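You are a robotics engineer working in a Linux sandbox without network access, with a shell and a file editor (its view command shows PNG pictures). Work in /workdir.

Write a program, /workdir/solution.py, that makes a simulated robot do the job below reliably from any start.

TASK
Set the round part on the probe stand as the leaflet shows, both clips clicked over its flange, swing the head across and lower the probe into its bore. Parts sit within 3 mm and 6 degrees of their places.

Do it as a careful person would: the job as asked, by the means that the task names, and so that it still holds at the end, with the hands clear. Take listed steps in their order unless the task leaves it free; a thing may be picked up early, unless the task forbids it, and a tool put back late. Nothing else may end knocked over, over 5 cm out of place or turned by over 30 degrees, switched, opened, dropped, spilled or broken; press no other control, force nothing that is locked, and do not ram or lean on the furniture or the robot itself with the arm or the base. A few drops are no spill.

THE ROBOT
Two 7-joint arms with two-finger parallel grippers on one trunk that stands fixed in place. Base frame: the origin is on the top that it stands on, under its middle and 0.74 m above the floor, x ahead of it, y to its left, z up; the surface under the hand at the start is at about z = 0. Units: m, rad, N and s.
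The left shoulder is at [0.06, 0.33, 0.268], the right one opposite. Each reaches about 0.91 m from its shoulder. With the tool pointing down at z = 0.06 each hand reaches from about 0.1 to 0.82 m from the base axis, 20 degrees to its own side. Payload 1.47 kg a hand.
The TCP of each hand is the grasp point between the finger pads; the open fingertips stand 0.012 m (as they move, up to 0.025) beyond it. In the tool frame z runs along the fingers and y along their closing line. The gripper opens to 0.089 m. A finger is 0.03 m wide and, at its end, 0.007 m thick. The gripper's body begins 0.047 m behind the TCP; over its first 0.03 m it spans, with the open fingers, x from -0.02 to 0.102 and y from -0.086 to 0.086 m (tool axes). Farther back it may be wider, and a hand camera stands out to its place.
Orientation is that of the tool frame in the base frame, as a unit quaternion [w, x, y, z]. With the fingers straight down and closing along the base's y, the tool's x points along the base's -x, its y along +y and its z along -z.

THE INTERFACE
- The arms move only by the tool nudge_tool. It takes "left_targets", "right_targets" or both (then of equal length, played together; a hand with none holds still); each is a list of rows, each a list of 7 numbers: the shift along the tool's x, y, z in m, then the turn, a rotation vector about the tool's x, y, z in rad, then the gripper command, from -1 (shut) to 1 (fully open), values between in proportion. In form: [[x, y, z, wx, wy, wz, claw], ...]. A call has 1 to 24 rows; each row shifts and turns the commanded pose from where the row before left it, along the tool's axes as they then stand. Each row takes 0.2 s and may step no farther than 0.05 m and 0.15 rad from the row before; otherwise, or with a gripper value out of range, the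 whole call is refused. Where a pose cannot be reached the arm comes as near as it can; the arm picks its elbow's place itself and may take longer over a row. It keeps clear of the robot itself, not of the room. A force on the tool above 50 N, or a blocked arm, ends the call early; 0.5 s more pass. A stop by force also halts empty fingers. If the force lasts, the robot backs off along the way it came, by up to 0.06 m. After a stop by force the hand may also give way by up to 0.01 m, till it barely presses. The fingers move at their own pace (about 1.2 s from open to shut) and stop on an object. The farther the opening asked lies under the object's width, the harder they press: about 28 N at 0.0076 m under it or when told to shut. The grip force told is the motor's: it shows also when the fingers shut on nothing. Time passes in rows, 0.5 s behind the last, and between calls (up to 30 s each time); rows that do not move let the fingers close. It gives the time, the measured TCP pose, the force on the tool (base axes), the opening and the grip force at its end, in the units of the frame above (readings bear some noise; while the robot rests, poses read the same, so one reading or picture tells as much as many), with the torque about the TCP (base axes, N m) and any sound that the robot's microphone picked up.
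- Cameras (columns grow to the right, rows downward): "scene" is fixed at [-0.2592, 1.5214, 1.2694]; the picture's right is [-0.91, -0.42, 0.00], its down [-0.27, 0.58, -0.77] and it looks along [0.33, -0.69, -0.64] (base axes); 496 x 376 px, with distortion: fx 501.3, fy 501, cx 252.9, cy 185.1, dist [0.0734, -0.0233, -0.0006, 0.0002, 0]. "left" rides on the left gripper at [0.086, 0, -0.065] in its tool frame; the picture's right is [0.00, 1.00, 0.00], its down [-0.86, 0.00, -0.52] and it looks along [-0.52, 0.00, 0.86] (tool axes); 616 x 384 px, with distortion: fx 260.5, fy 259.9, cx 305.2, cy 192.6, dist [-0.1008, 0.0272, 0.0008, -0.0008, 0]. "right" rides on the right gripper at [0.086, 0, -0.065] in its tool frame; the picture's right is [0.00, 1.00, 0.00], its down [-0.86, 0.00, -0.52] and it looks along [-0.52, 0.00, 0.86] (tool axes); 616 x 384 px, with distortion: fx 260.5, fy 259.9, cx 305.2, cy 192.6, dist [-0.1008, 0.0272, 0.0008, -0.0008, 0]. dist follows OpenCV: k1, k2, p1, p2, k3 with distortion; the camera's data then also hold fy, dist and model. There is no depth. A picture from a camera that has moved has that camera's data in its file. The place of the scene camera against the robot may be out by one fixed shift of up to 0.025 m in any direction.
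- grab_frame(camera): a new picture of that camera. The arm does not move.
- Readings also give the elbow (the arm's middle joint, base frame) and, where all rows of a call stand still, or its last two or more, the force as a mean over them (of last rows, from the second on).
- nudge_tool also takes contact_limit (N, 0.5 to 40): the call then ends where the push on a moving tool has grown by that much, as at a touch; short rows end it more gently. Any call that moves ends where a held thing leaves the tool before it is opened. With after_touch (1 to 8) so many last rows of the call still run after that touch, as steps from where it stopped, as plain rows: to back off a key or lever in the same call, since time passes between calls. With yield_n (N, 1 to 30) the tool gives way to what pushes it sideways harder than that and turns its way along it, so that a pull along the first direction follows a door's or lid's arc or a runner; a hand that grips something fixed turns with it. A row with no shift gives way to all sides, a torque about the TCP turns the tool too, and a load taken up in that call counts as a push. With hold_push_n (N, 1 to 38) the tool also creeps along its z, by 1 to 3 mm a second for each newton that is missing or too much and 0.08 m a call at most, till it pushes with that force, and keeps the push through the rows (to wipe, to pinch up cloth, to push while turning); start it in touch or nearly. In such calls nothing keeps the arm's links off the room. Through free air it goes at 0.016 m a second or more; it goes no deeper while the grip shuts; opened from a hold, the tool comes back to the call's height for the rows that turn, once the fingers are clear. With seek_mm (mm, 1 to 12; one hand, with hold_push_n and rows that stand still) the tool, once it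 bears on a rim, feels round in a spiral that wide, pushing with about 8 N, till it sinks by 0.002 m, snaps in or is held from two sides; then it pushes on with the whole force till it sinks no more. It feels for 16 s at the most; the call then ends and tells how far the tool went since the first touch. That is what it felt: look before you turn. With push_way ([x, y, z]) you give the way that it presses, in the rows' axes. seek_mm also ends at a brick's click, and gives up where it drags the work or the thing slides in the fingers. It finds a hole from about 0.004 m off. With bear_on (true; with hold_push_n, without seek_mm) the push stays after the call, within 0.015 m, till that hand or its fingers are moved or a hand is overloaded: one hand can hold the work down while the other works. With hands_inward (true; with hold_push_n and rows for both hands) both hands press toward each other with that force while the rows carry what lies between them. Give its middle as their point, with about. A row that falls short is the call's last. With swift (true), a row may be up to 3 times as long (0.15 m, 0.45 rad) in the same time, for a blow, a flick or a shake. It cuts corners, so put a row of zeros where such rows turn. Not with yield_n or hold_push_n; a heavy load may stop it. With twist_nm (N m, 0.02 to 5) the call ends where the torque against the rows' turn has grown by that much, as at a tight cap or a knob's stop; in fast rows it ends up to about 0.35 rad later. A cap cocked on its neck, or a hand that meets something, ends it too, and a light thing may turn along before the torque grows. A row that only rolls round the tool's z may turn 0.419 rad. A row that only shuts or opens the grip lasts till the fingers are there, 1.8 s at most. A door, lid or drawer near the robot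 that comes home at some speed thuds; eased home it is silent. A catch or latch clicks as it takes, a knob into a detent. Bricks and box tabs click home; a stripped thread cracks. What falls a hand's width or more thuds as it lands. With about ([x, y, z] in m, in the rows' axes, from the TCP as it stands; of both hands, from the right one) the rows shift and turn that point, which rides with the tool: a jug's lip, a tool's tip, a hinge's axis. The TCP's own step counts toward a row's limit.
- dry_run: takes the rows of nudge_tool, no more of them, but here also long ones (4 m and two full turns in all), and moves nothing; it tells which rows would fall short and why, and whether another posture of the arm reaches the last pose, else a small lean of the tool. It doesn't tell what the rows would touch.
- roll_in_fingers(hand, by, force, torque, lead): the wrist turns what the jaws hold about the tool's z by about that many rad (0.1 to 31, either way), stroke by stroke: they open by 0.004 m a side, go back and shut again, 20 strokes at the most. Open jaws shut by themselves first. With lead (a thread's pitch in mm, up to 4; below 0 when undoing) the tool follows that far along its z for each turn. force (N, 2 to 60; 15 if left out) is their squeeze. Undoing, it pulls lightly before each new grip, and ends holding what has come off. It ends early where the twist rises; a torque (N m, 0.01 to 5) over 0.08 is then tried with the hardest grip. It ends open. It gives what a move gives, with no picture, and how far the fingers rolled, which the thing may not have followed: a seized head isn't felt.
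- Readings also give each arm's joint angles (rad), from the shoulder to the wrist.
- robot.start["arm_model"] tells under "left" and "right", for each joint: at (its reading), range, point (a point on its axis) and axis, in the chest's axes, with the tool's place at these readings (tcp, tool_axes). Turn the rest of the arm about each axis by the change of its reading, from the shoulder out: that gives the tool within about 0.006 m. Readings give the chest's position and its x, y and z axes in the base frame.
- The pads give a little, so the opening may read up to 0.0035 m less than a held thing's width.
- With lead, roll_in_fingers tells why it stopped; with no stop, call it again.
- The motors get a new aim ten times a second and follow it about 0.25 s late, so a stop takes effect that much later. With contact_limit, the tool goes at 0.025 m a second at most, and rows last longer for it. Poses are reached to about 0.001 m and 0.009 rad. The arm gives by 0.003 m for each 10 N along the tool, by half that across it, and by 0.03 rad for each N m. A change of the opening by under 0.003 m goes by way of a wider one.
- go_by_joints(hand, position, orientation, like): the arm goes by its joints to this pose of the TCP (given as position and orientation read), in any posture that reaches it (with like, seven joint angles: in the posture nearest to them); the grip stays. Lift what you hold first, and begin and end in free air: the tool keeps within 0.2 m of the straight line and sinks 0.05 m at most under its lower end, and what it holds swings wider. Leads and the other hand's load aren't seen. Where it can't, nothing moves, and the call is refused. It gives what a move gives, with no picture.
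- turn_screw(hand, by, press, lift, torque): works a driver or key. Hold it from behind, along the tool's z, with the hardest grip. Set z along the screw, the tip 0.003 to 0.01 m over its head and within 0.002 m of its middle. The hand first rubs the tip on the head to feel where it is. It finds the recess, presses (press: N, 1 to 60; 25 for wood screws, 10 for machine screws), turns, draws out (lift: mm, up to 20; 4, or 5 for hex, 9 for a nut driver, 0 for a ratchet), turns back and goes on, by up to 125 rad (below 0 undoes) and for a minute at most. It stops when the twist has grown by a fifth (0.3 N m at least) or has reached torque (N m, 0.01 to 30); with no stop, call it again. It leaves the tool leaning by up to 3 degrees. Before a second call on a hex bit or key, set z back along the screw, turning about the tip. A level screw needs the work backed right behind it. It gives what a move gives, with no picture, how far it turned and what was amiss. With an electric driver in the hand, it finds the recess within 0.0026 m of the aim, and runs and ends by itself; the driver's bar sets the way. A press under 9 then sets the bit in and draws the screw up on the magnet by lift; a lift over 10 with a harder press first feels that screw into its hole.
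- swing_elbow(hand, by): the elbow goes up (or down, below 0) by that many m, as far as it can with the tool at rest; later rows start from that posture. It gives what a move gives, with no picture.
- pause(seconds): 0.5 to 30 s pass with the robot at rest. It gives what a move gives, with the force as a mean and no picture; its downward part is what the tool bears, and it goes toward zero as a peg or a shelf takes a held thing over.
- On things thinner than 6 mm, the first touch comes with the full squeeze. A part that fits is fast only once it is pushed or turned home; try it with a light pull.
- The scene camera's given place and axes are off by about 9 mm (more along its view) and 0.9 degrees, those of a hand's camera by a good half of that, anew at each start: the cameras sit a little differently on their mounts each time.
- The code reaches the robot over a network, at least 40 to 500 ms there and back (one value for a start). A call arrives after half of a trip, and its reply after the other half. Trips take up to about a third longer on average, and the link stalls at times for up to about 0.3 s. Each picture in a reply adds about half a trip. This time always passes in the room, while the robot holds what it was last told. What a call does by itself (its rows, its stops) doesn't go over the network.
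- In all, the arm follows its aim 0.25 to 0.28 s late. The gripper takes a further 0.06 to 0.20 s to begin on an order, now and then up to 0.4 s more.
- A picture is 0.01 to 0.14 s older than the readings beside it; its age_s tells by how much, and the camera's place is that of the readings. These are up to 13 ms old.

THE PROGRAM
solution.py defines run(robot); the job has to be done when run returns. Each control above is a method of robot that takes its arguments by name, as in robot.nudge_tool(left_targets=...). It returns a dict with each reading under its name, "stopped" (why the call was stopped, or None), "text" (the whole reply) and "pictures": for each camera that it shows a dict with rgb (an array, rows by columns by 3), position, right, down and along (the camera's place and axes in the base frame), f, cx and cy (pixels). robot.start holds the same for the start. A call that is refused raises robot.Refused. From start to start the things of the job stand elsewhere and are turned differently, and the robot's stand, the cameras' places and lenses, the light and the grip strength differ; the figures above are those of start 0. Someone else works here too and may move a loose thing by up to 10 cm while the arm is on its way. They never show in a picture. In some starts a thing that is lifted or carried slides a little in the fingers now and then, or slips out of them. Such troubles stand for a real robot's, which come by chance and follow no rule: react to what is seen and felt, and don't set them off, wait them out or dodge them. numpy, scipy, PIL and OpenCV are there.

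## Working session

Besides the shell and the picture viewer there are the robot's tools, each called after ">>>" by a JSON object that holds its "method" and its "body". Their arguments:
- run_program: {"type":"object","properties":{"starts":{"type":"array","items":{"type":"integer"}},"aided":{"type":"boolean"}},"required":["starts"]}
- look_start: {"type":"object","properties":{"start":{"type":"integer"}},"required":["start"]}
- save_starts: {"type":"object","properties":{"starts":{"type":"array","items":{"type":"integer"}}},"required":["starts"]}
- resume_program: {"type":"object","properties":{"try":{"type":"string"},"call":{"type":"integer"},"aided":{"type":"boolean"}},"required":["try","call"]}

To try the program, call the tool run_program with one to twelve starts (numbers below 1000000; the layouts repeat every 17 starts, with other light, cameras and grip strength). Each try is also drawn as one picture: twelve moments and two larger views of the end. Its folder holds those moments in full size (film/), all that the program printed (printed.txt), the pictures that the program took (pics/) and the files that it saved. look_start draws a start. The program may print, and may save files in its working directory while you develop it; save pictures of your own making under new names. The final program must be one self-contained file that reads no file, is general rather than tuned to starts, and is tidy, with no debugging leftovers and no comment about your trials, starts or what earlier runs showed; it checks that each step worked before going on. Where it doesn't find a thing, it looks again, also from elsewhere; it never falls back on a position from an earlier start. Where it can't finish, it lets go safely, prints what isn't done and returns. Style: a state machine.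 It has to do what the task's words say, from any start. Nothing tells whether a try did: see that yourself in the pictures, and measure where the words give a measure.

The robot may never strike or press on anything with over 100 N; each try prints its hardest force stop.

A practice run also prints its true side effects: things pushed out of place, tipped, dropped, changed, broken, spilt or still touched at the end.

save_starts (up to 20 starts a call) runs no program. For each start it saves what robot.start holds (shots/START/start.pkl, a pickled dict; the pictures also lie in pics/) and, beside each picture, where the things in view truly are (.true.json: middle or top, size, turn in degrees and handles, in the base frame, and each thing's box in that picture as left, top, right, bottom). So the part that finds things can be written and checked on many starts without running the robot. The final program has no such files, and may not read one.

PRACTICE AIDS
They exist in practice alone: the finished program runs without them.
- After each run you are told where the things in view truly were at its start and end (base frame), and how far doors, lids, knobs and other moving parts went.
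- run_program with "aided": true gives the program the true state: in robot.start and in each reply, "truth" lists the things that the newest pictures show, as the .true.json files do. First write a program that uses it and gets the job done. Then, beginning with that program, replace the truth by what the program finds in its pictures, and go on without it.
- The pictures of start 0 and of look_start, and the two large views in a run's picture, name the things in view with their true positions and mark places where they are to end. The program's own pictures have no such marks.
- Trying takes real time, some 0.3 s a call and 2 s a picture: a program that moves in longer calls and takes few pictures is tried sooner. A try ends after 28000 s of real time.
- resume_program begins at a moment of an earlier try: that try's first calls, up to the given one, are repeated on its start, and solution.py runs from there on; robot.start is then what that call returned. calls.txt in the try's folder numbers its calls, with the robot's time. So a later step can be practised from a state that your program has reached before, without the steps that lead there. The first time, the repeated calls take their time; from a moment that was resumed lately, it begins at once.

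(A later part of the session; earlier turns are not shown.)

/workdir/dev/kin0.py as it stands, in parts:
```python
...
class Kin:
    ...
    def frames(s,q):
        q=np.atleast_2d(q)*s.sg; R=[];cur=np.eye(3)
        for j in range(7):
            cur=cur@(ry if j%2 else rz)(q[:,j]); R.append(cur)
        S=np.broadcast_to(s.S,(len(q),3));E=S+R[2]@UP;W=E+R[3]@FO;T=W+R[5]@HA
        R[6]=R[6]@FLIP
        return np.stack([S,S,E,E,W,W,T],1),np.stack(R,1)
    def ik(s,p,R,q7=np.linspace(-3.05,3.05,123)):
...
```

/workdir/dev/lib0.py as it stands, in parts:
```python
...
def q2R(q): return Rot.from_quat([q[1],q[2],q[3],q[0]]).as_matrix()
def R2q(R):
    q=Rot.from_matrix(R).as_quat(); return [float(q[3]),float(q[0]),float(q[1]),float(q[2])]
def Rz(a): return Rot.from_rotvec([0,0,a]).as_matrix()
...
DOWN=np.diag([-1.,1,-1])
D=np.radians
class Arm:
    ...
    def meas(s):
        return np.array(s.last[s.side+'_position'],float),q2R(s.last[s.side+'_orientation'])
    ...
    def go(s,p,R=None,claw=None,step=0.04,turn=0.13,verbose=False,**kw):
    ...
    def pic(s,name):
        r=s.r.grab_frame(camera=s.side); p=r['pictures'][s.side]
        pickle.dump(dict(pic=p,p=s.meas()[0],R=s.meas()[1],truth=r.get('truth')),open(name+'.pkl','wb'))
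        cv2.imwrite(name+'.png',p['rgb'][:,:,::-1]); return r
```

>>> {"method": "run_program", "body": {"starts": [0]}}

```text
start 0: the program ran to its end; ended at 49 s after 34 calls; force stops 0; side effects: none; picture: runs/005_start0/film.png
truly, at the start (base frame, m): glass insert middle [0.332, 0.675, 0.007], turned 53.0 degrees; round part middle [0.126, 0.548, 0.012], turned -125.0 degrees; centring pin middle [0.351, 0.215, 0.019], turned -169.0 degrees; centring pin middle [0.081, 0.405, 0.019], turned -157.0 degrees; centring pin middle [0.16, 0.37, 0.006], turned -149.0 degrees; stage clip middle [0.198, 0.33, 0.007], turned -29.0 degrees; stage clip middle [0.348, 0.356, 0.007], turned -23.0 degrees; leaflet middle [0.623, -0.115, 0.133], turned -90.0 degrees; blue mandrel middle [0.058, 0.75, 0.025], turned 90.0 degrees; blue mandrel middle [0.112, 0.75, 0.025], turned 90.0 degrees; blue mandrel middle [0.058, 0.804, 0.025], turned 90.0 degrees; datum ball middle [0.166, 0.75, 0.031], turned 90.0 degrees; blue mandrel middle [0.112, 0.804, 0.025], turned 90.0 degrees; datum ball middle [0.166, 0.804, 0.031], turned 90.0 degrees; carrying knob middle [-0.01, 0.818, 0.02], turned 90.0 degrees; mandrel holder middle [0.139, 0.777, 0.01], turned -90.0 degrees
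truly, at the end (base frame, m): glass insert middle [0.332, 0.675, 0.007], turned 53.0 degrees; round part middle [0.126, 0.548, 0.012], turned -125.0 degrees; centring pin middle [0.351, 0.215, 0.019], turned -169.0 degrees; centring pin middle [0.081, 0.405, 0.019], turned -157.0 degrees; centring pin middle [0.16, 0.37, 0.006], turned -149.0 degrees; stage clip middle [0.198, 0.33, 0.007], turned -29.0 degrees; stage clip middle [0.348, 0.356, 0.007], turned -23.0 degrees; lamp housing middle [0.291, -0.115, 0.037], turned -90.0 degrees; blue bezel middle [0.276, 0.088, 0.004], turned -90.0 degrees; clear window ring middle [0.436, 0.071, 0.004], turned 90.0 degrees; leaflet middle [0.623, -0.115, 0.133], turned -90.0 degrees
truly, parts that move: small probe head slides from 0 (shut) to 50 (open) mm: 0 at the start, 0 to 0 on the way, 0 at the end; swivel column turns from 0 (shut) to 90 (open) degrees: 0 at the start, 0 to 0 on the way, 0 at the end
go [0.35 0.45 0.4 ] err mm [-0.6 -0.1 -1.9] deg [0. 0. 0.] t 3.5
go [0.35 0.15 0.35] err mm [ 1.2 -2.  -1.6] deg [0.11 0.   0.  ] t 6.1
go [ 0.45 -0.2   0.4 ] err mm [-2.6  1.5  0.6] deg [ 0.   -0.23 -0.11] t 8.4
go [ 0.35   -0.0298  0.4596] err mm [-1.  -1.   1.4] deg [-0.06  0.1   0.15] t 12.8
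go [0.35 0.15 0.3 ] err mm [ 1.5 -1.9 -1.4] deg [0. 0. 0.] t 14.9
go [0.35 0.15 0.3 ] err mm [ 1.  -1.1 -1.4] deg [  0.17  -0.   -77.03] t 16.9
go [0.35 0.15 0.3 ] err mm [ 1.  -1.2 -1.4] deg [   0.17   -0.   -167.14] t 18.6
go [0.35 0.1  0.35] err mm [-10.7  97.3  -0.9] deg [ 1.2000e-01 -1.2000e-01 -1.6693e+02] t 22.6
go [0.35 0.1  0.35] err mm [-10.8  97.3  -1. ] deg [  -0.     -0.24 -166.76] t 23.7
1 0.0888 0.0
go [0.35 0.1  0.35] err mm [-10.8  97.3  -1. ] deg [  -0.     -0.24 -166.76] t 25.9
0.5 0.0667 0.0
go [0.35 0.1  0.35] err mm [-10.8  97.3  -1. ] deg [-1.2000e-01 -1.2000e-01 -1.6676e+02] t 28.1
0 0.0439 0.0
go [0.35 0.1  0.35] err mm [-10.8  97.3  -1. ] deg [  -0.     -0.24 -166.76] t 30.1
-0.3 0.031 0.0
go [0.35 0.1  0.35] err mm [-10.8  97.3  -1. ] deg [  -0.     -0.24 -166.76] t 32.2
-0.6 0.0183 0.0
go [0.35 0.1  0.35] err mm [-10.8  97.3  -1. ] deg [-1.2000e-01 -3.6000e-01 -1.6676e+02] t 34.0
-0.8 0.0079 0.0
go [0.35 0.1  0.35] err mm [-10.8  97.3  -1. ] deg [-1.2000e-01 -1.2000e-01 -1.6676e+02] t 35.8
-1 0.0001 22.7
go [0.35 0.1  0.35] err mm [-10.8  98.4  -1. ] deg [  -0.17   -0.   -167.03] t 39.9
go [0.35 0.1  0.35] err mm [-10.7  98.5  -1.2] deg [  -0.17   -0.   -166.9 ] t 42.7
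go [0.4  0.33 0.33] err mm [ -54.7 -354.4   -1.4] deg [  -1.51   -3.52 -166.52] t 45.3
go [2.500e-01 2.000e-04 4.396e-01] err mm [ 95.3 -35.4  26.4] deg [ 1.07 -0.06 -0.22] t 46.4
go [0.27 0.33 0.25] err mm [  74.2 -355.1   77.9] deg [   0.5    -4.54 -166.84] t 48.0
```

```bash
cd /workdir; sed '/^if __name__/,$d' dev/kin0.py >> dev/lib0.py; cat >> dev/lib0.py <<'E'
np.set_printoptions(precision=3,suppress=True,linewidth=150)
def snap(robot,a,name,last,cam='right'):
    r=robot.grab_frame(camera=cam); p=r['pictures'][cam]
    pickle.dump(dict(pic=p,state={k:v for k,v in last.items() if k not in('pictures','truth')},truth=r.get('truth')),open(name+'.pkl','wb'))
    cv2.imwrite(name+'.png',p['rgb'][:,:,::-1])
def jgo(a,p,R,pref=None,quiet=False):
    k=Kin(a.side); q0=np.array(a.last[a.side+'_joint angles']); Q=k.ik(p,R)
    P,_=k.frames(Q)
    c=0.2*np.abs(Q-q0).sum(1)-10*P[:,2,2]+0.5*np.abs(Q[:,2])+np.abs(Q[:,4])*0.5 if pref is None else np.abs(Q-pref).sum(1)
    q=Q[c.argmin()]; t0=time.time()
    a.last=r=a.r.go_by_joints(hand=a.side,position=list(map(float,p)),orientation=R2q(R),like=list(map(float,q)))
    m,Rm=a.meas(); a.p=np.array(p,float);a.R=R
    if not quiet: print('jgo',q,'dq',np.array(r[a.side+'_joint angles'])-q,'err',(m-p)*1e3,'t',r['t'],'real %.1f'%(time.time()-t0),r['stopped'])
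    return r
E
cat dev/lib0.py > solution.py; cat >> solution.py <<'E'
def run(robot):
    a=Arm(robot,'left'); b=Arm(robot,'right')
    jgo(a,[0.35,0.45,0.4],DOWN); jgo(a,[0.35,0.15,0.35],Rz(D(-20))@DOWN)
    x=np.array([0,-0.52,-0.854]);z=np.array([0,0.854,-0.52]);Rb=Rot.from_matrix(np.stack([x,np.cross(z,x),z],1)).as_matrix()
    jgo(b,[0.45,-0.25,0.45],Rz(D(90))@DOWN)
    cam=np.array([0.35,-0.13,0.42]); jgo(b,cam-Rb@np.array([0.086,0,-0.065]),Rb)
    for i,yaw in enumerate([0,90,180,-90]):
        r=jgo(a,[0.35,0.15,0.30],Rz(D(yaw))@DOWN); t0=time.time(); snap(robot,a,f'g{yaw}',r); print('pic',time.time()-t0)
    r=jgo(a,[0.35,0.05,0.37],Rz(D(-90))@DOWN)
    for c in [1,0.5,0,-0.3,-0.6,-0.8,-1]:
        r=a.go(a.p,claw=c); snap(robot,a,f'c{c}',r)
    r=jgo(a,[0.35,0.08,0.37],Rz(D(180))@DOWN);snap(robot,a,f'side',r)
    r=a.go(a.p,claw=1);snap(robot,a,f'side1',r)
    jgo(a,[0.4,0.33,0.33],Rz(D(180))@DOWN)
    cam=np.array([0.25,-0.1,0.40]); r=jgo(b,cam-Rb@np.array([0.086,0,-0.065]),Rb); snap(robot,a,'arm0',r)
    r=jgo(a,[0.27,0.33,0.2],Rz(D(90))@DOWN); snap(robot,a,'arm1',r);snap(robot,a,'arm2',r,'scene')
E
```

```text
(no output)
```

>>> {"method": "run_program", "body": {"starts": [0]}}

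```text
start 0: the program ran to its end; ended at 61 s after 37 calls; force stops 0; side effects: none; picture: runs/006_start0/film.png
truly, at the start (base frame, m): glass insert middle [0.332, 0.675, 0.007], turned 53.0 degrees; round part middle [0.126, 0.548, 0.012], turned -125.0 degrees; centring pin middle [0.351, 0.215, 0.019], turned -169.0 degrees; centring pin middle [0.081, 0.405, 0.019], turned -157.0 degrees; centring pin middle [0.16, 0.37, 0.006], turned -149.0 degrees; stage clip middle [0.198, 0.33, 0.007], turned -29.0 degrees; stage clip middle [0.348, 0.356, 0.007], turned -23.0 degrees; leaflet middle [0.623, -0.115, 0.133], turned -90.0 degrees; blue mandrel middle [0.058, 0.75, 0.025], turned 90.0 degrees; blue mandrel middle [0.112, 0.75, 0.025], turned 90.0 degrees; blue mandrel middle [0.058, 0.804, 0.025], turned 90.0 degrees; datum ball middle [0.166, 0.75, 0.031], turned 90.0 degrees; blue mandrel middle [0.112, 0.804, 0.025], turned 90.0 degrees; datum ball middle [0.166, 0.804, 0.031], turned 90.0 degrees; carrying knob middle [-0.01, 0.818, 0.02], turned 90.0 degrees; mandrel holder middle [0.139, 0.777, 0.01], turned -90.0 degrees
truly, at the end (base frame, m): glass insert middle [0.332, 0.675, 0.007], turned 53.0 degrees; round part middle [0.126, 0.548, 0.012], turned -125.0 degrees; centring pin middle [0.351, 0.215, 0.019], turned -169.0 degrees; centring pin middle [0.081, 0.405, 0.019], turned -157.0 degrees; centring pin middle [0.16, 0.37, 0.006], turned -149.0 degrees; stage clip middle [0.198, 0.33, 0.007], turned -29.0 degrees; stage clip middle [0.348, 0.356, 0.007], turned -23.0 degrees; pin holder middle [0.269, 0.34, 0.01], turned -90.0 degrees; swivel column middle [0.386, 0.518, 0.118], turned to 0.0 degrees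 (shut 0.0, open 90.0); small probe head middle [0.37, 0.6, 0.2], slid to 0.0 (shut 0.0, open 0.05); blue bezel middle [0.276, 0.088, 0.004], turned -90.0 degrees; leaflet middle [0.586, 0.473, 0.133], turned -99.0 degrees; clear window ring middle [0.436, 0.071, 0.004], turned 90.0 degrees; lamp housing middle [0.291, -0.115, 0.037], turned -90.0 degrees
truly, parts that move: small probe head slides from 0 (shut) to 50 (open) mm: 0 at the start, 0 to 0 on the way, 0 at the end; swivel column turns from 0 (shut) to 90 (open) degrees: 0 at the start, 0 to 0 on the way, 0 at the end
[-0.206 -0.569  0.551  2.119  0.286  1.524  3.05 ] dq [-0.014 -0.005  0.011 -0.     0.004  0.001 -0.006] err [-0.3 -0.4 -0.4] t 4.1 real 1.3 None
jgo [ 0.381 -0.192 -0.15   1.599 -0.029  1.732  1.8  ] dq [ 0.038 -0.003 -0.033  0.003 -0.004 -0.004  0.003] err [ 0.5 -0.4  0. ] t 10.1 real 3.8 None
jgo [ 0.471 -0.588 -0.062  2.27   0.986  1.152  1.7  ] dq [-0.012  0.005  0.008 -0.005  0.005  0.009 -0.002] err [0.2   0.156 0.05 ] t 12.3 real 2.0 None
jgo [ 0.518 -0.47   0.03   2.28   0.014  1.331 -2.6  ] dq [ 0.041 -0.003 -0.035  0.003 -0.014 -0.003  0.008] err [-0.2  0.2  0. ] t 19.6 real 6.2 None
pic 2.442416191101074
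jgo [ 0.597 -0.47  -0.034  2.28  -0.016  1.331 -1.   ] dq [-0.012  0.001  0.011  0.001  0.004  0.001 -0.002] err [-0.1 -0.1 -0.2] t 23.0 real 2.2 None
pic 1.535142421722412
jgo [ 0.541 -0.47   0.012  2.28   0.006  1.331  0.55 ] dq [-0.009  0.002  0.005  0.001  0.003  0.001 -0.002] err [ 0.1  0.4 -0.3] t 26.4 real 1.9 None
pic 2.2042133808135986
jgo [ 0.484 -0.471  0.058  2.28   0.027  1.331  2.1  ] dq [-0.044 -0.002  0.035  0.001  0.017 -0.001 -0.014] err [0. 0. 0.] t 29.7 real 4.0 None
pic 1.5816552639007568
jgo [ 0.567 -0.249  0.17   1.89   0.042  1.498  2.3  ] dq [-0.035 -0.004  0.031  0.002  0.007 -0.001 -0.007] err [-0.5 -0.1 -0.4] t 31.7 real 2.2 None
go [0.35 0.05 0.37] err mm [-0.5  0.   0.3] deg [-0.16 -0.   -0.  ] t 32.8
go [0.35 0.05 0.37] err mm [-0.5  0.   0.3] deg [-0.16 -0.   -0.  ] t 35.1
go [0.35 0.05 0.37] err mm [-0.5  0.   0.3] deg [-0.16 -0.   -0.  ] t 37.3
go [0.35 0.05 0.37] err mm [-0.5  0.   0.2] deg [-0.16 -0.   -0.  ] t 39.3
go [0.35 0.05 0.37] err mm [-0.5  0.   0.2] deg [-0.16 -0.   -0.  ] t 41.3
go [0.35 0.05 0.37] err mm [-0.5  0.   0.1] deg [-0.16 -0.   -0.  ] t 43.3
go [0.35 0.05 0.37] err mm [-0.5  0.   0.1] deg [-0.16 -0.   -0.  ] t 45.1
jgo [ 0.664 -0.313  0.039  1.951  0.012  1.503  0.7  ] dq [ 0.011 -0.001 -0.011  0.004 -0.002 -0.002  0.002] err [-0.3  0.5 -0.2] t 48.5 real 4.4 None
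go [0.35 0.08 0.37] err mm [-0.3  0.3 -0.4] deg [-0.11  0.11  0.11] t 51.4
jgo [ 0.    -0.472 -0.     2.196 -0.     1.417 -0.   ] dq [ 0.005  0.004 -0.002 -0.    -0.002 -0.002  0.005] err [ 0.8 -0.8 -0.1] t 54.5 real 2.5 None
jgo [ 0.678 -0.865  0.028  2.518  0.967  0.943  1.9  ] dq [-0.025 -0.001  0.014 -0.001  0.016  0.017 -0.01 ] err [-0.1   -0.444 -0.35 ] t 55.9 real 2.5 None
jgo [ 0.028 -0.991 -0.024  2.857 -0.021  1.276 -1.55 ] dq [ 0.023 -0.004 -0.018  0.002 -0.017  0.     0.021] err [-0.4 -0.1 -0.1] t 60.0 real 3.7 None
```

```bash
cd /workdir; cat > dev/view.py <<'E'
import numpy as np,cv2,pickle,sys
sys.path.insert(0,'/workdir/dev')
from lib0 import *
def proj(pic,P):
    P=np.atleast_2d(P); M=np.stack([pic['right'],pic['down'],pic['along']]); c=(P-pic['position'])@M.T
    x,y=c[:,0]/c[:,2],c[:,1]/c[:,2]; k1,k2,p1,p2,_=pic['dist']; r=x*x+y*y; g=1+k1*r+k2*r*r
    return np.stack([pic['cx']+pic['f']*(x*g+2*p1*x*y+p2*(r+2*x*x)),pic['cy']+pic['fy']*(y*g+p1*(r+2*y*y)+2*p2*x*y)],1)
def grid(f,ax,lo,hi,sc=3,crop=None,step=0.01):
    d=pickle.load(open(f,'rb'));pic=d['pic'];s=d['state'];p=np.array(s['left_position']);R=q2R(s['left_orientation'])
    im=cv2.resize(np.clip((pic['rgb'][:,:,::-1]/255.)**0.6*255,0,255).astype(np.uint8),None,fx=sc,fy=sc,interpolation=cv2.INTER_CUBIC)
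    ov=im.copy()
    for k in(0,1):
        for v in np.arange(lo[k],hi[k]+1e-6,step):
            T=np.zeros((20,3));T[:,ax[k]]=v;T[:,ax[1-k]]=np.linspace(lo[1-k],hi[1-k],20)
            uv=(proj(pic,p+T@R.T)+.5)*sc-.5; n=round(v*1000)
            cv2.polylines(ov,[uv.round().astype(np.int32)],False,(0,0,255) if n==0 else (0,255,255) if n%50==0 else (0,200,0),1)
    im=cv2.addWeighted(im,0.6,ov,0.4,0)[::-1,::-1]
    if crop: im=im[crop[1]*sc:crop[3]*sc,crop[0]*sc:crop[2]*sc]
    return im
E
cat > t.py <<'E'
from dev.view import *
r='runs/006_start0/'
a=[grid(r+'g0.pkl',(0,2),(-.08,-.2),(.15,.03),3,(150,40,450,340)),grid(r+'g90.pkl',(1,2),(-.1,-.2),(.1,.03),3,(150,40,450,340))]
b=[grid(r+'side.pkl',(0,2),(-.08,-.12),(.15,.03),3,(130,40,430,340)),grid(r+'c-0.6.pkl',(1,2),(-.1,-.12),(.1,.03),3,(150,40,450,340))]
cv2.imwrite('pics/a.png',np.vstack([np.hstack(a),np.hstack(b)]))
E
python3 t.py
```

```text
(no output)
```

View /workdir/pics/a.png

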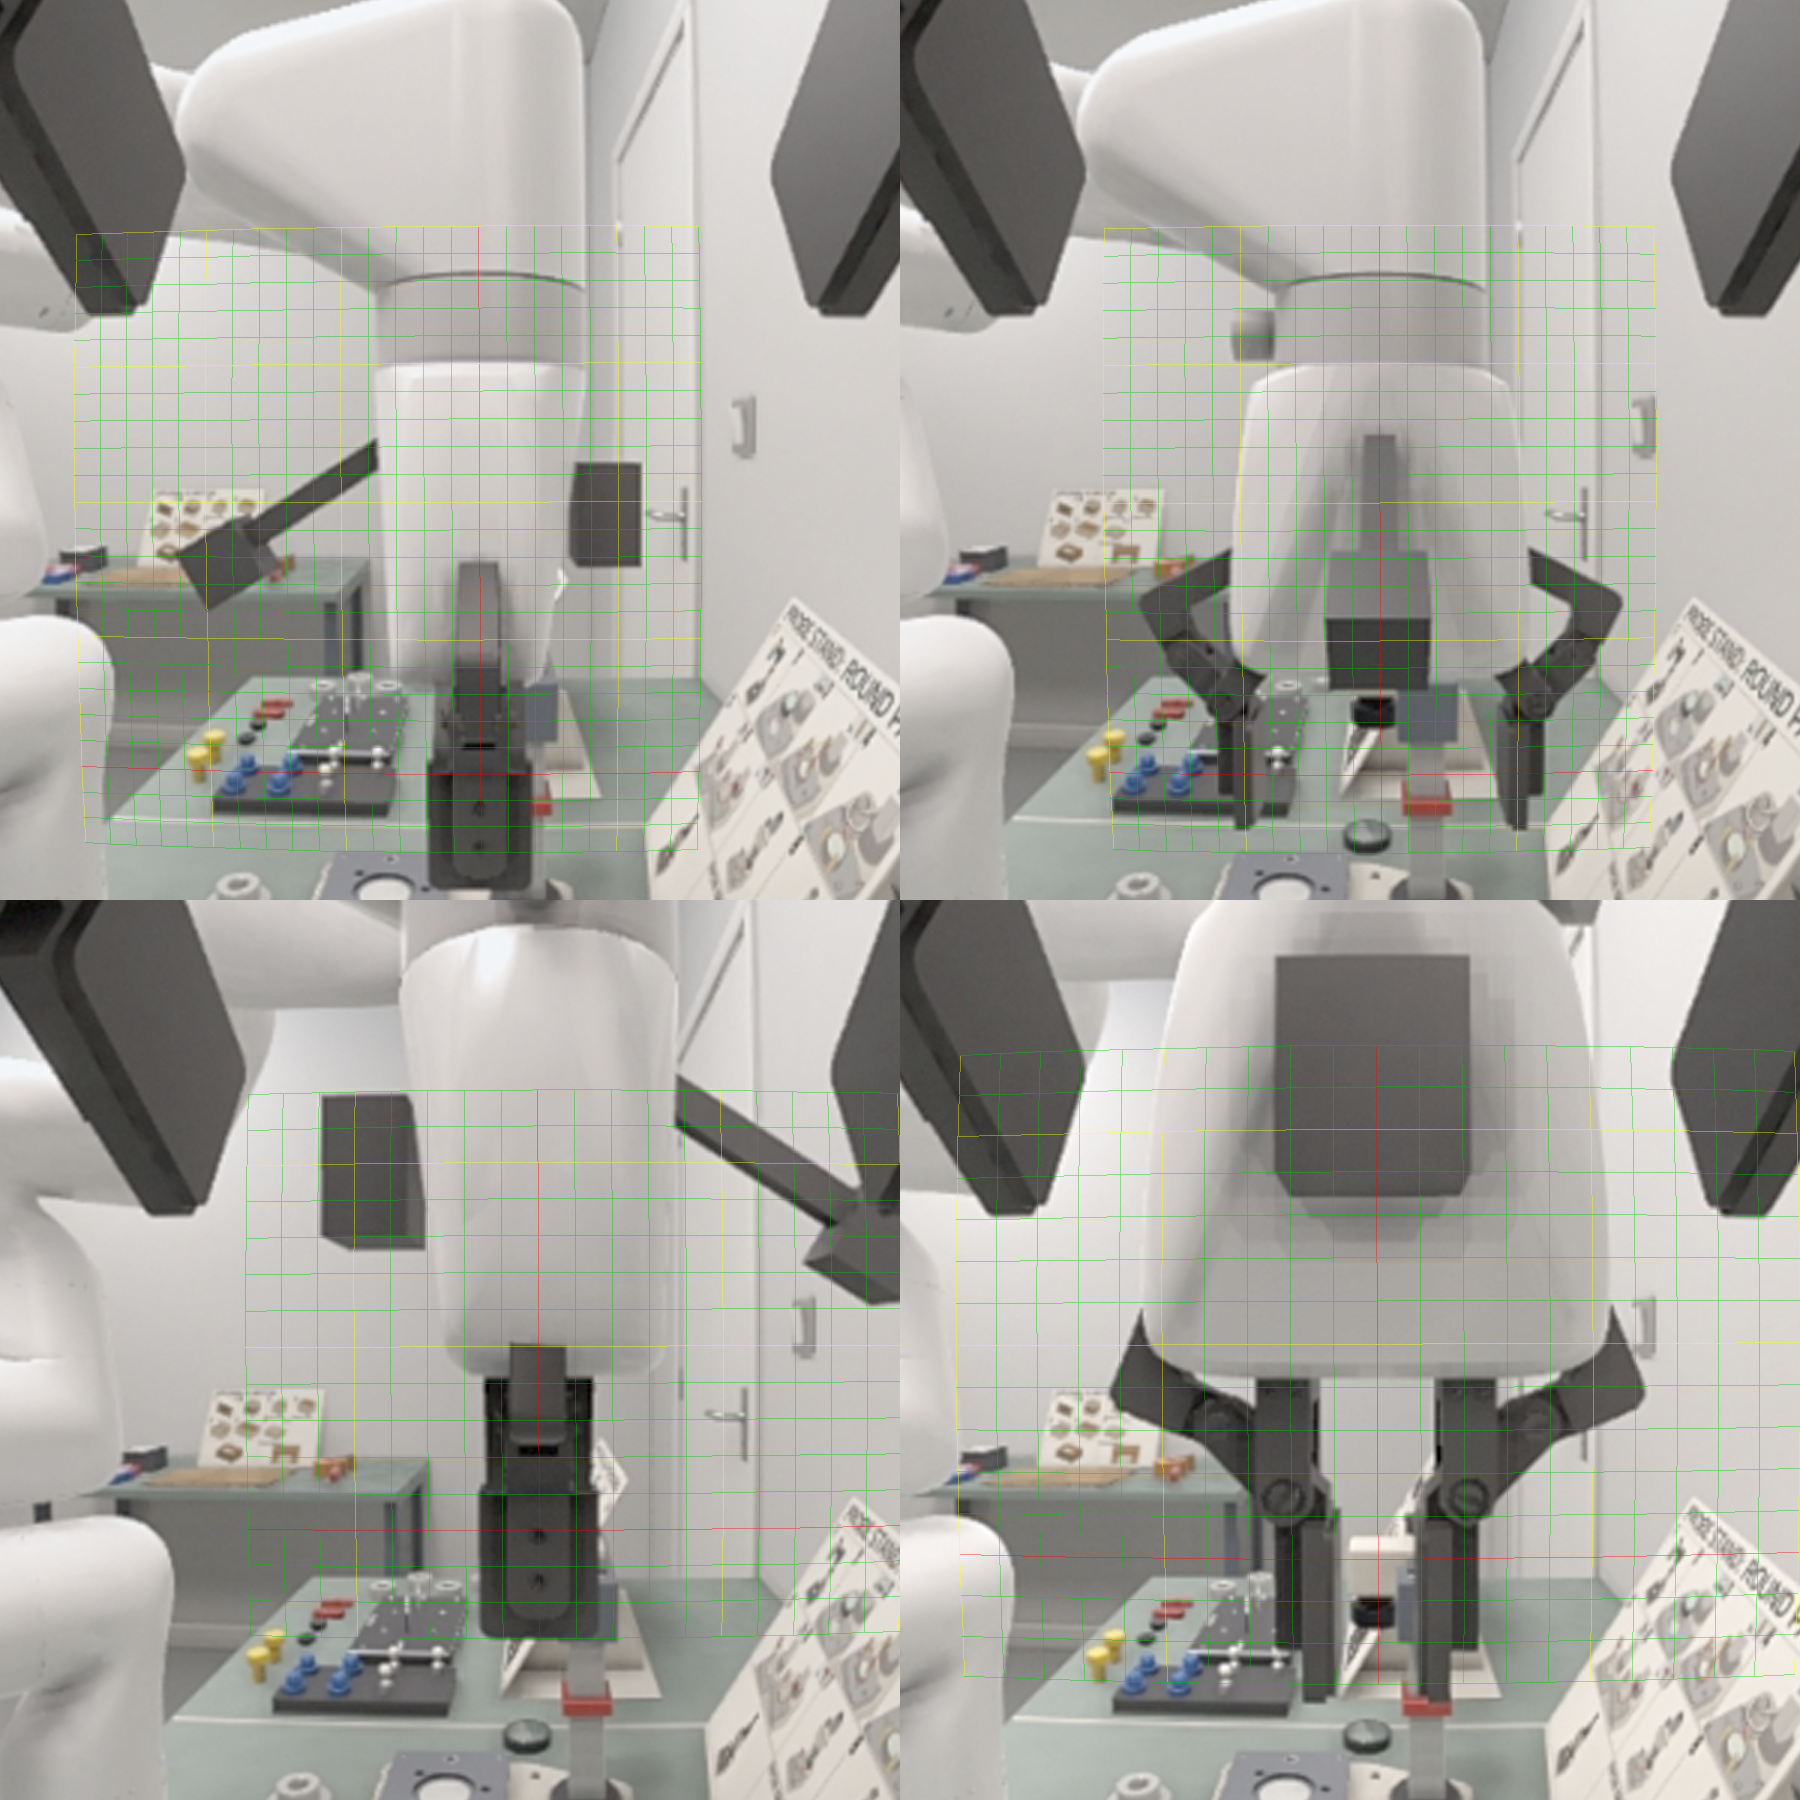

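```bash
cd /workdir; cat > t.py <<'E'
from dev.view import *
# (frame, from, to, radius); frame -1 = base (origin at the shoulder)
CAPS=[(-1,(0,0,-.255),(0,0,-.12),.047),
(0,(0,0,-.10),(0,-.0,-.07),.047),(0,(0,0,-.07),(0,.02,0),.047),
(1,(0,.02,0),(0,.085,0),.047),(1,(0,.085,0),(0,.07,.07),.043),(1,(0,.07,.07),(0,0,.12),.045),(1,(0,0,.12),(0,0,.2),.044),
(2,(-.0525,0,-.1),(-.04,0,-.05),.044),(2,(-.04,0,-.05),(0,0,0),.044),
(3,(0,0,0),(0,.07,0),.044),(3,(0,.07,0),(-.06,.05,.06),.04),(3,(-.06,.05,.06),(-.0775,0,.11),.04),(3,(-.0775,0,.11),(-.0775,0,.2),.04),
(4,(0,0,-.15),(0,.05,-.08),.036),(4,(0,.05,-.08),(0,.06,0),.034),
(5,(0,0,0),(-.076,0,0),.038),(5,(-.076,0,0),(-.076,0,.09),.038)]
def draw(pic,q,sc,side='left',caps=True):
    im=cv2.resize(pic['rgb'][:,:,::-1],None,fx=sc,fy=sc,interpolation=cv2.INTER_CUBIC)
    P,R=Kin(side).frames(q);P=P[0];R=R[0]
    f=lambda X:tuple(((proj(pic,X)[0]+.5)*sc).astype(int).tolist())
    for j in(1,3,5):
        cv2.line(im,f(P[j]),f(P[j]+.1*R[j][:,1]),(0,0,255),2);cv2.line(im,f(P[j]),f(P[j]-.1*R[j][:,1]),(255,0,0),2)
    if caps:
      for fr,a,b,r in CAPS:
        for t in np.linspace(0,1,3):
            X=np.array(a)*(1-t)+np.array(b)*t; X=P[0]+X if fr<0 else P[fr]+R[fr]@X
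            cv2.circle(im,f(X),int(sc*pic['f']*r/((X-pic['position'])@pic['along'])),(0,160,0),1)
    return im
r='runs/006_start0/'
o=[]
for n in('arm0','arm1'):
    d=pickle.load(open(r+n+'.pkl','rb'));o.append(draw(d['pic'],d['state']['left_joint angles'],2,caps=False)[::-1,::-1][:,250:1050])
p=[]
for i in (1,12):
    s=pickle.load(open(f'shots/{i}/start.pkl','rb'));p.append(draw(s['pictures']['scene'],s['left_joint angles'],2,caps=False)[:,:800])
cv2.imwrite('pics/a.png',np.vstack([np.hstack(o),np.hstack(p)]))
E
python3 t.py
```

```text
(no output)
```

View /workdir/pics/a.png

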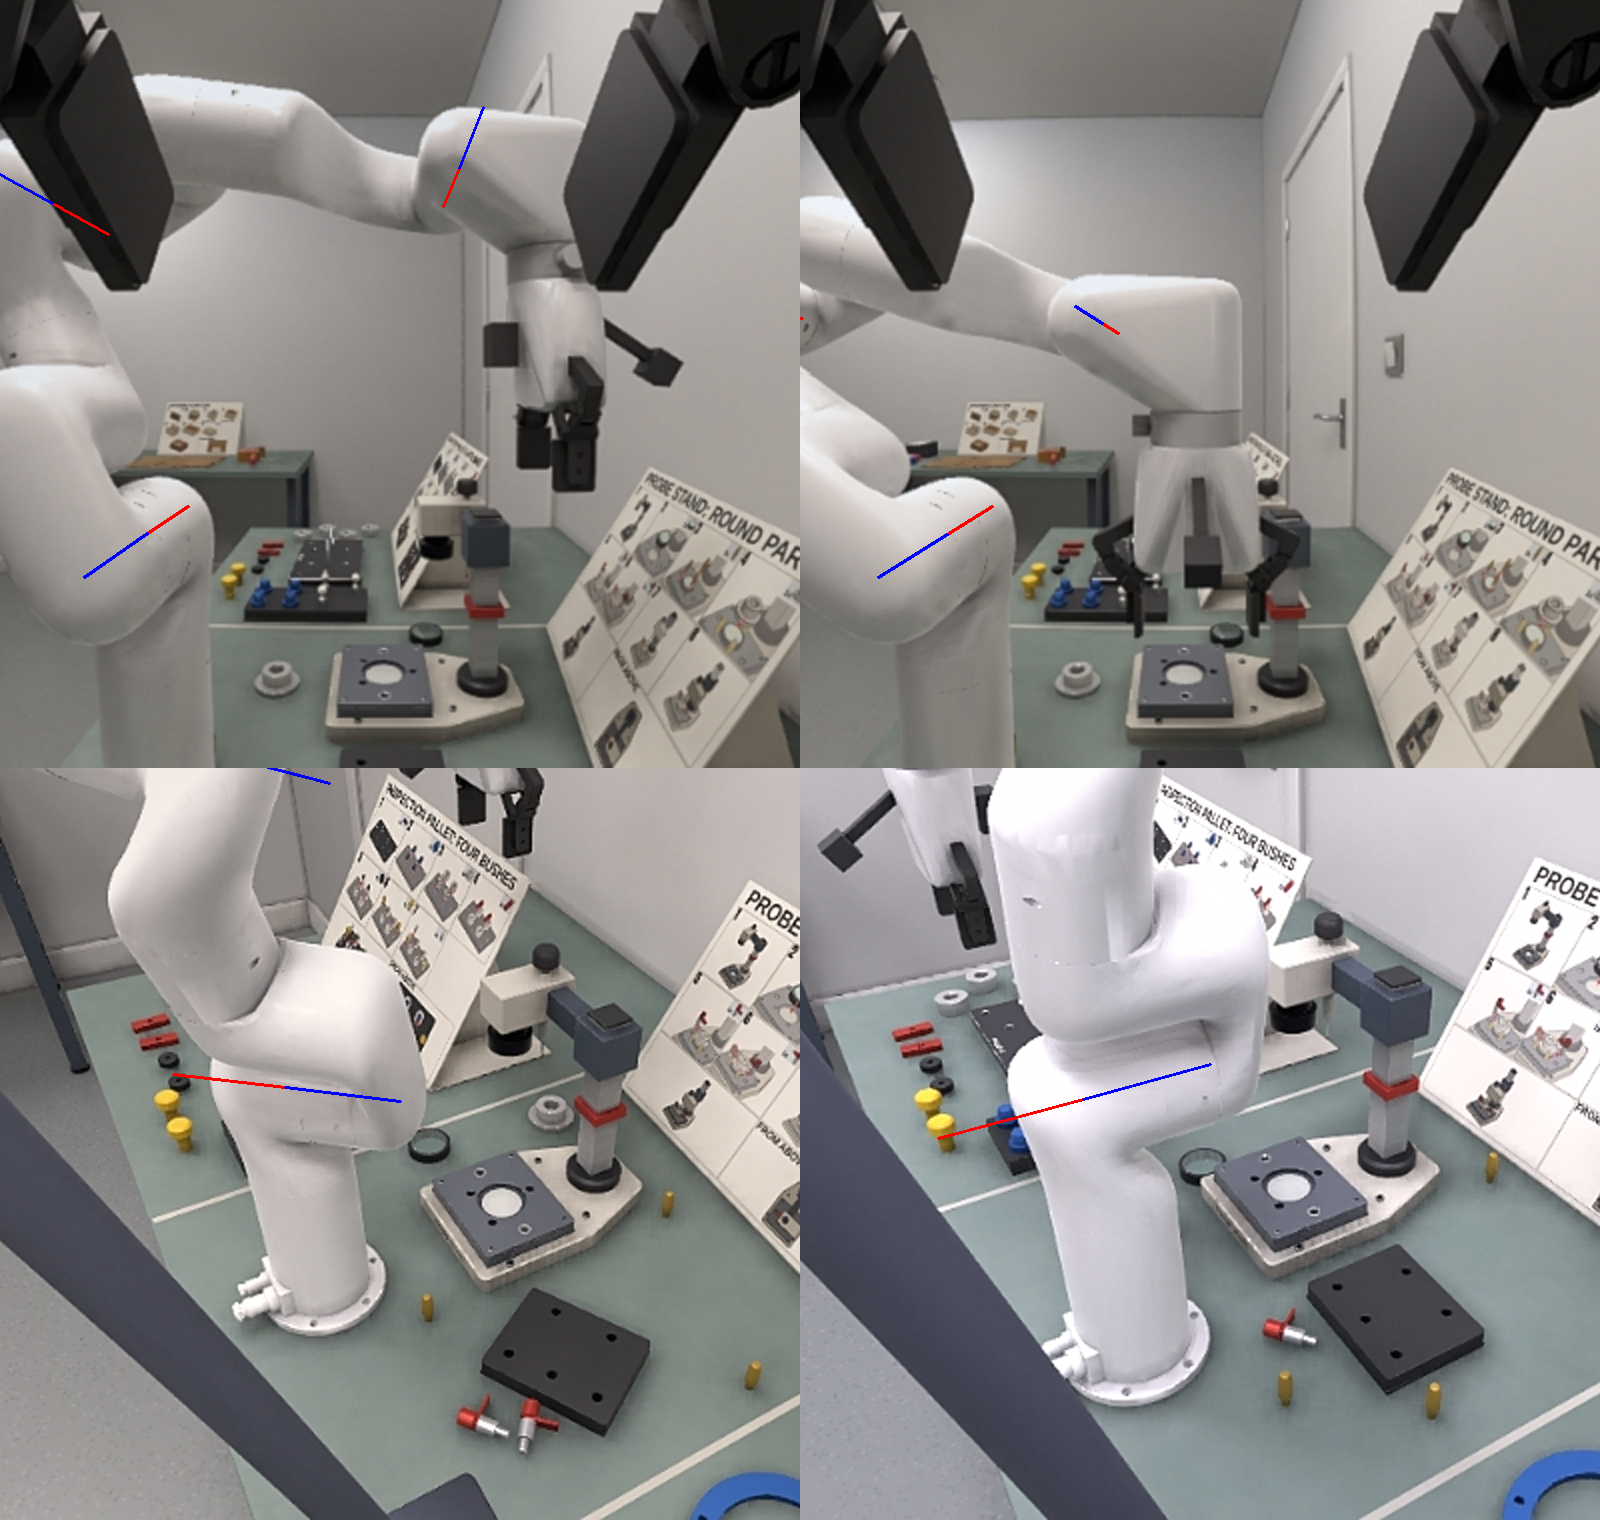

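```bash
cd /workdir; python3 - <<'E'
s=open('t.py').read()
i=s.index('CAPS=');j=s.index('def draw')
s=s[:i]+'''CAPS=[(-1,(0,0,-.255),(0,0,-.10),.047),
(0,(0,0,-.09),(0,.015,0),.047),
(1,(0,.01,0),(0,-.075,0),.047),(1,(0,-.08,0),(0,-.075,.1),.042),(1,(0,-.075,.1),(0,0,.125),.045),(1,(0,0,.125),(0,0,.2),.045),
(2,(-.0525,0,-.1),(0,.02,0),.045),
(3,(0,.02,0),(0,-.07,0),.044),(3,(0,-.07,0),(-.07,-.06,.07),.04),(3,(-.07,-.06,.07),(-.0775,0,.11),.04),(3,(-.0775,0,.11),(-.0775,0,.2),.04),
(4,(0,0,-.16),(0,.05,-.08),.036),(4,(0,.05,-.08),(0,.06,0),.032),
(5,(0,0,0),(-.076,0,0),.038),(5,(-.076,0,0),(-.076,0,.09),.038)]
'''+s[j:]
i=s.index("r='runs")
s=s[:i]+'''r='runs/006_start0/'
o=[]
d=pickle.load(open(r+'arm0.pkl','rb'));o.append(draw(d['pic'],d['state']['left_joint angles'],2)[::-1,::-1][:500,:900])
d=pickle.load(open(r+'arm2.pkl','rb'));o.append(draw(d['pic'],d['state']['left_joint angles'],3)[150:650,600:1300])
p=[]
s=pickle.load(open(f'shots/14/start.pkl','rb'));p.append(draw(s['pictures']['scene'],s['left_joint angles'],3)[:700,200:1000])
s=pickle.load(open(f'shots/7/start.pkl','rb'));p.append(draw(s['pictures']['scene'],s['left_joint angles'],3)[100:800,400:1200])
cv2.imwrite('pics/a.png',np.vstack([np.hstack(o),np.hstack(p)]))
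'''
open('t.py','w').write(s)
E
python3 t.py
```

```text
(no output)
```

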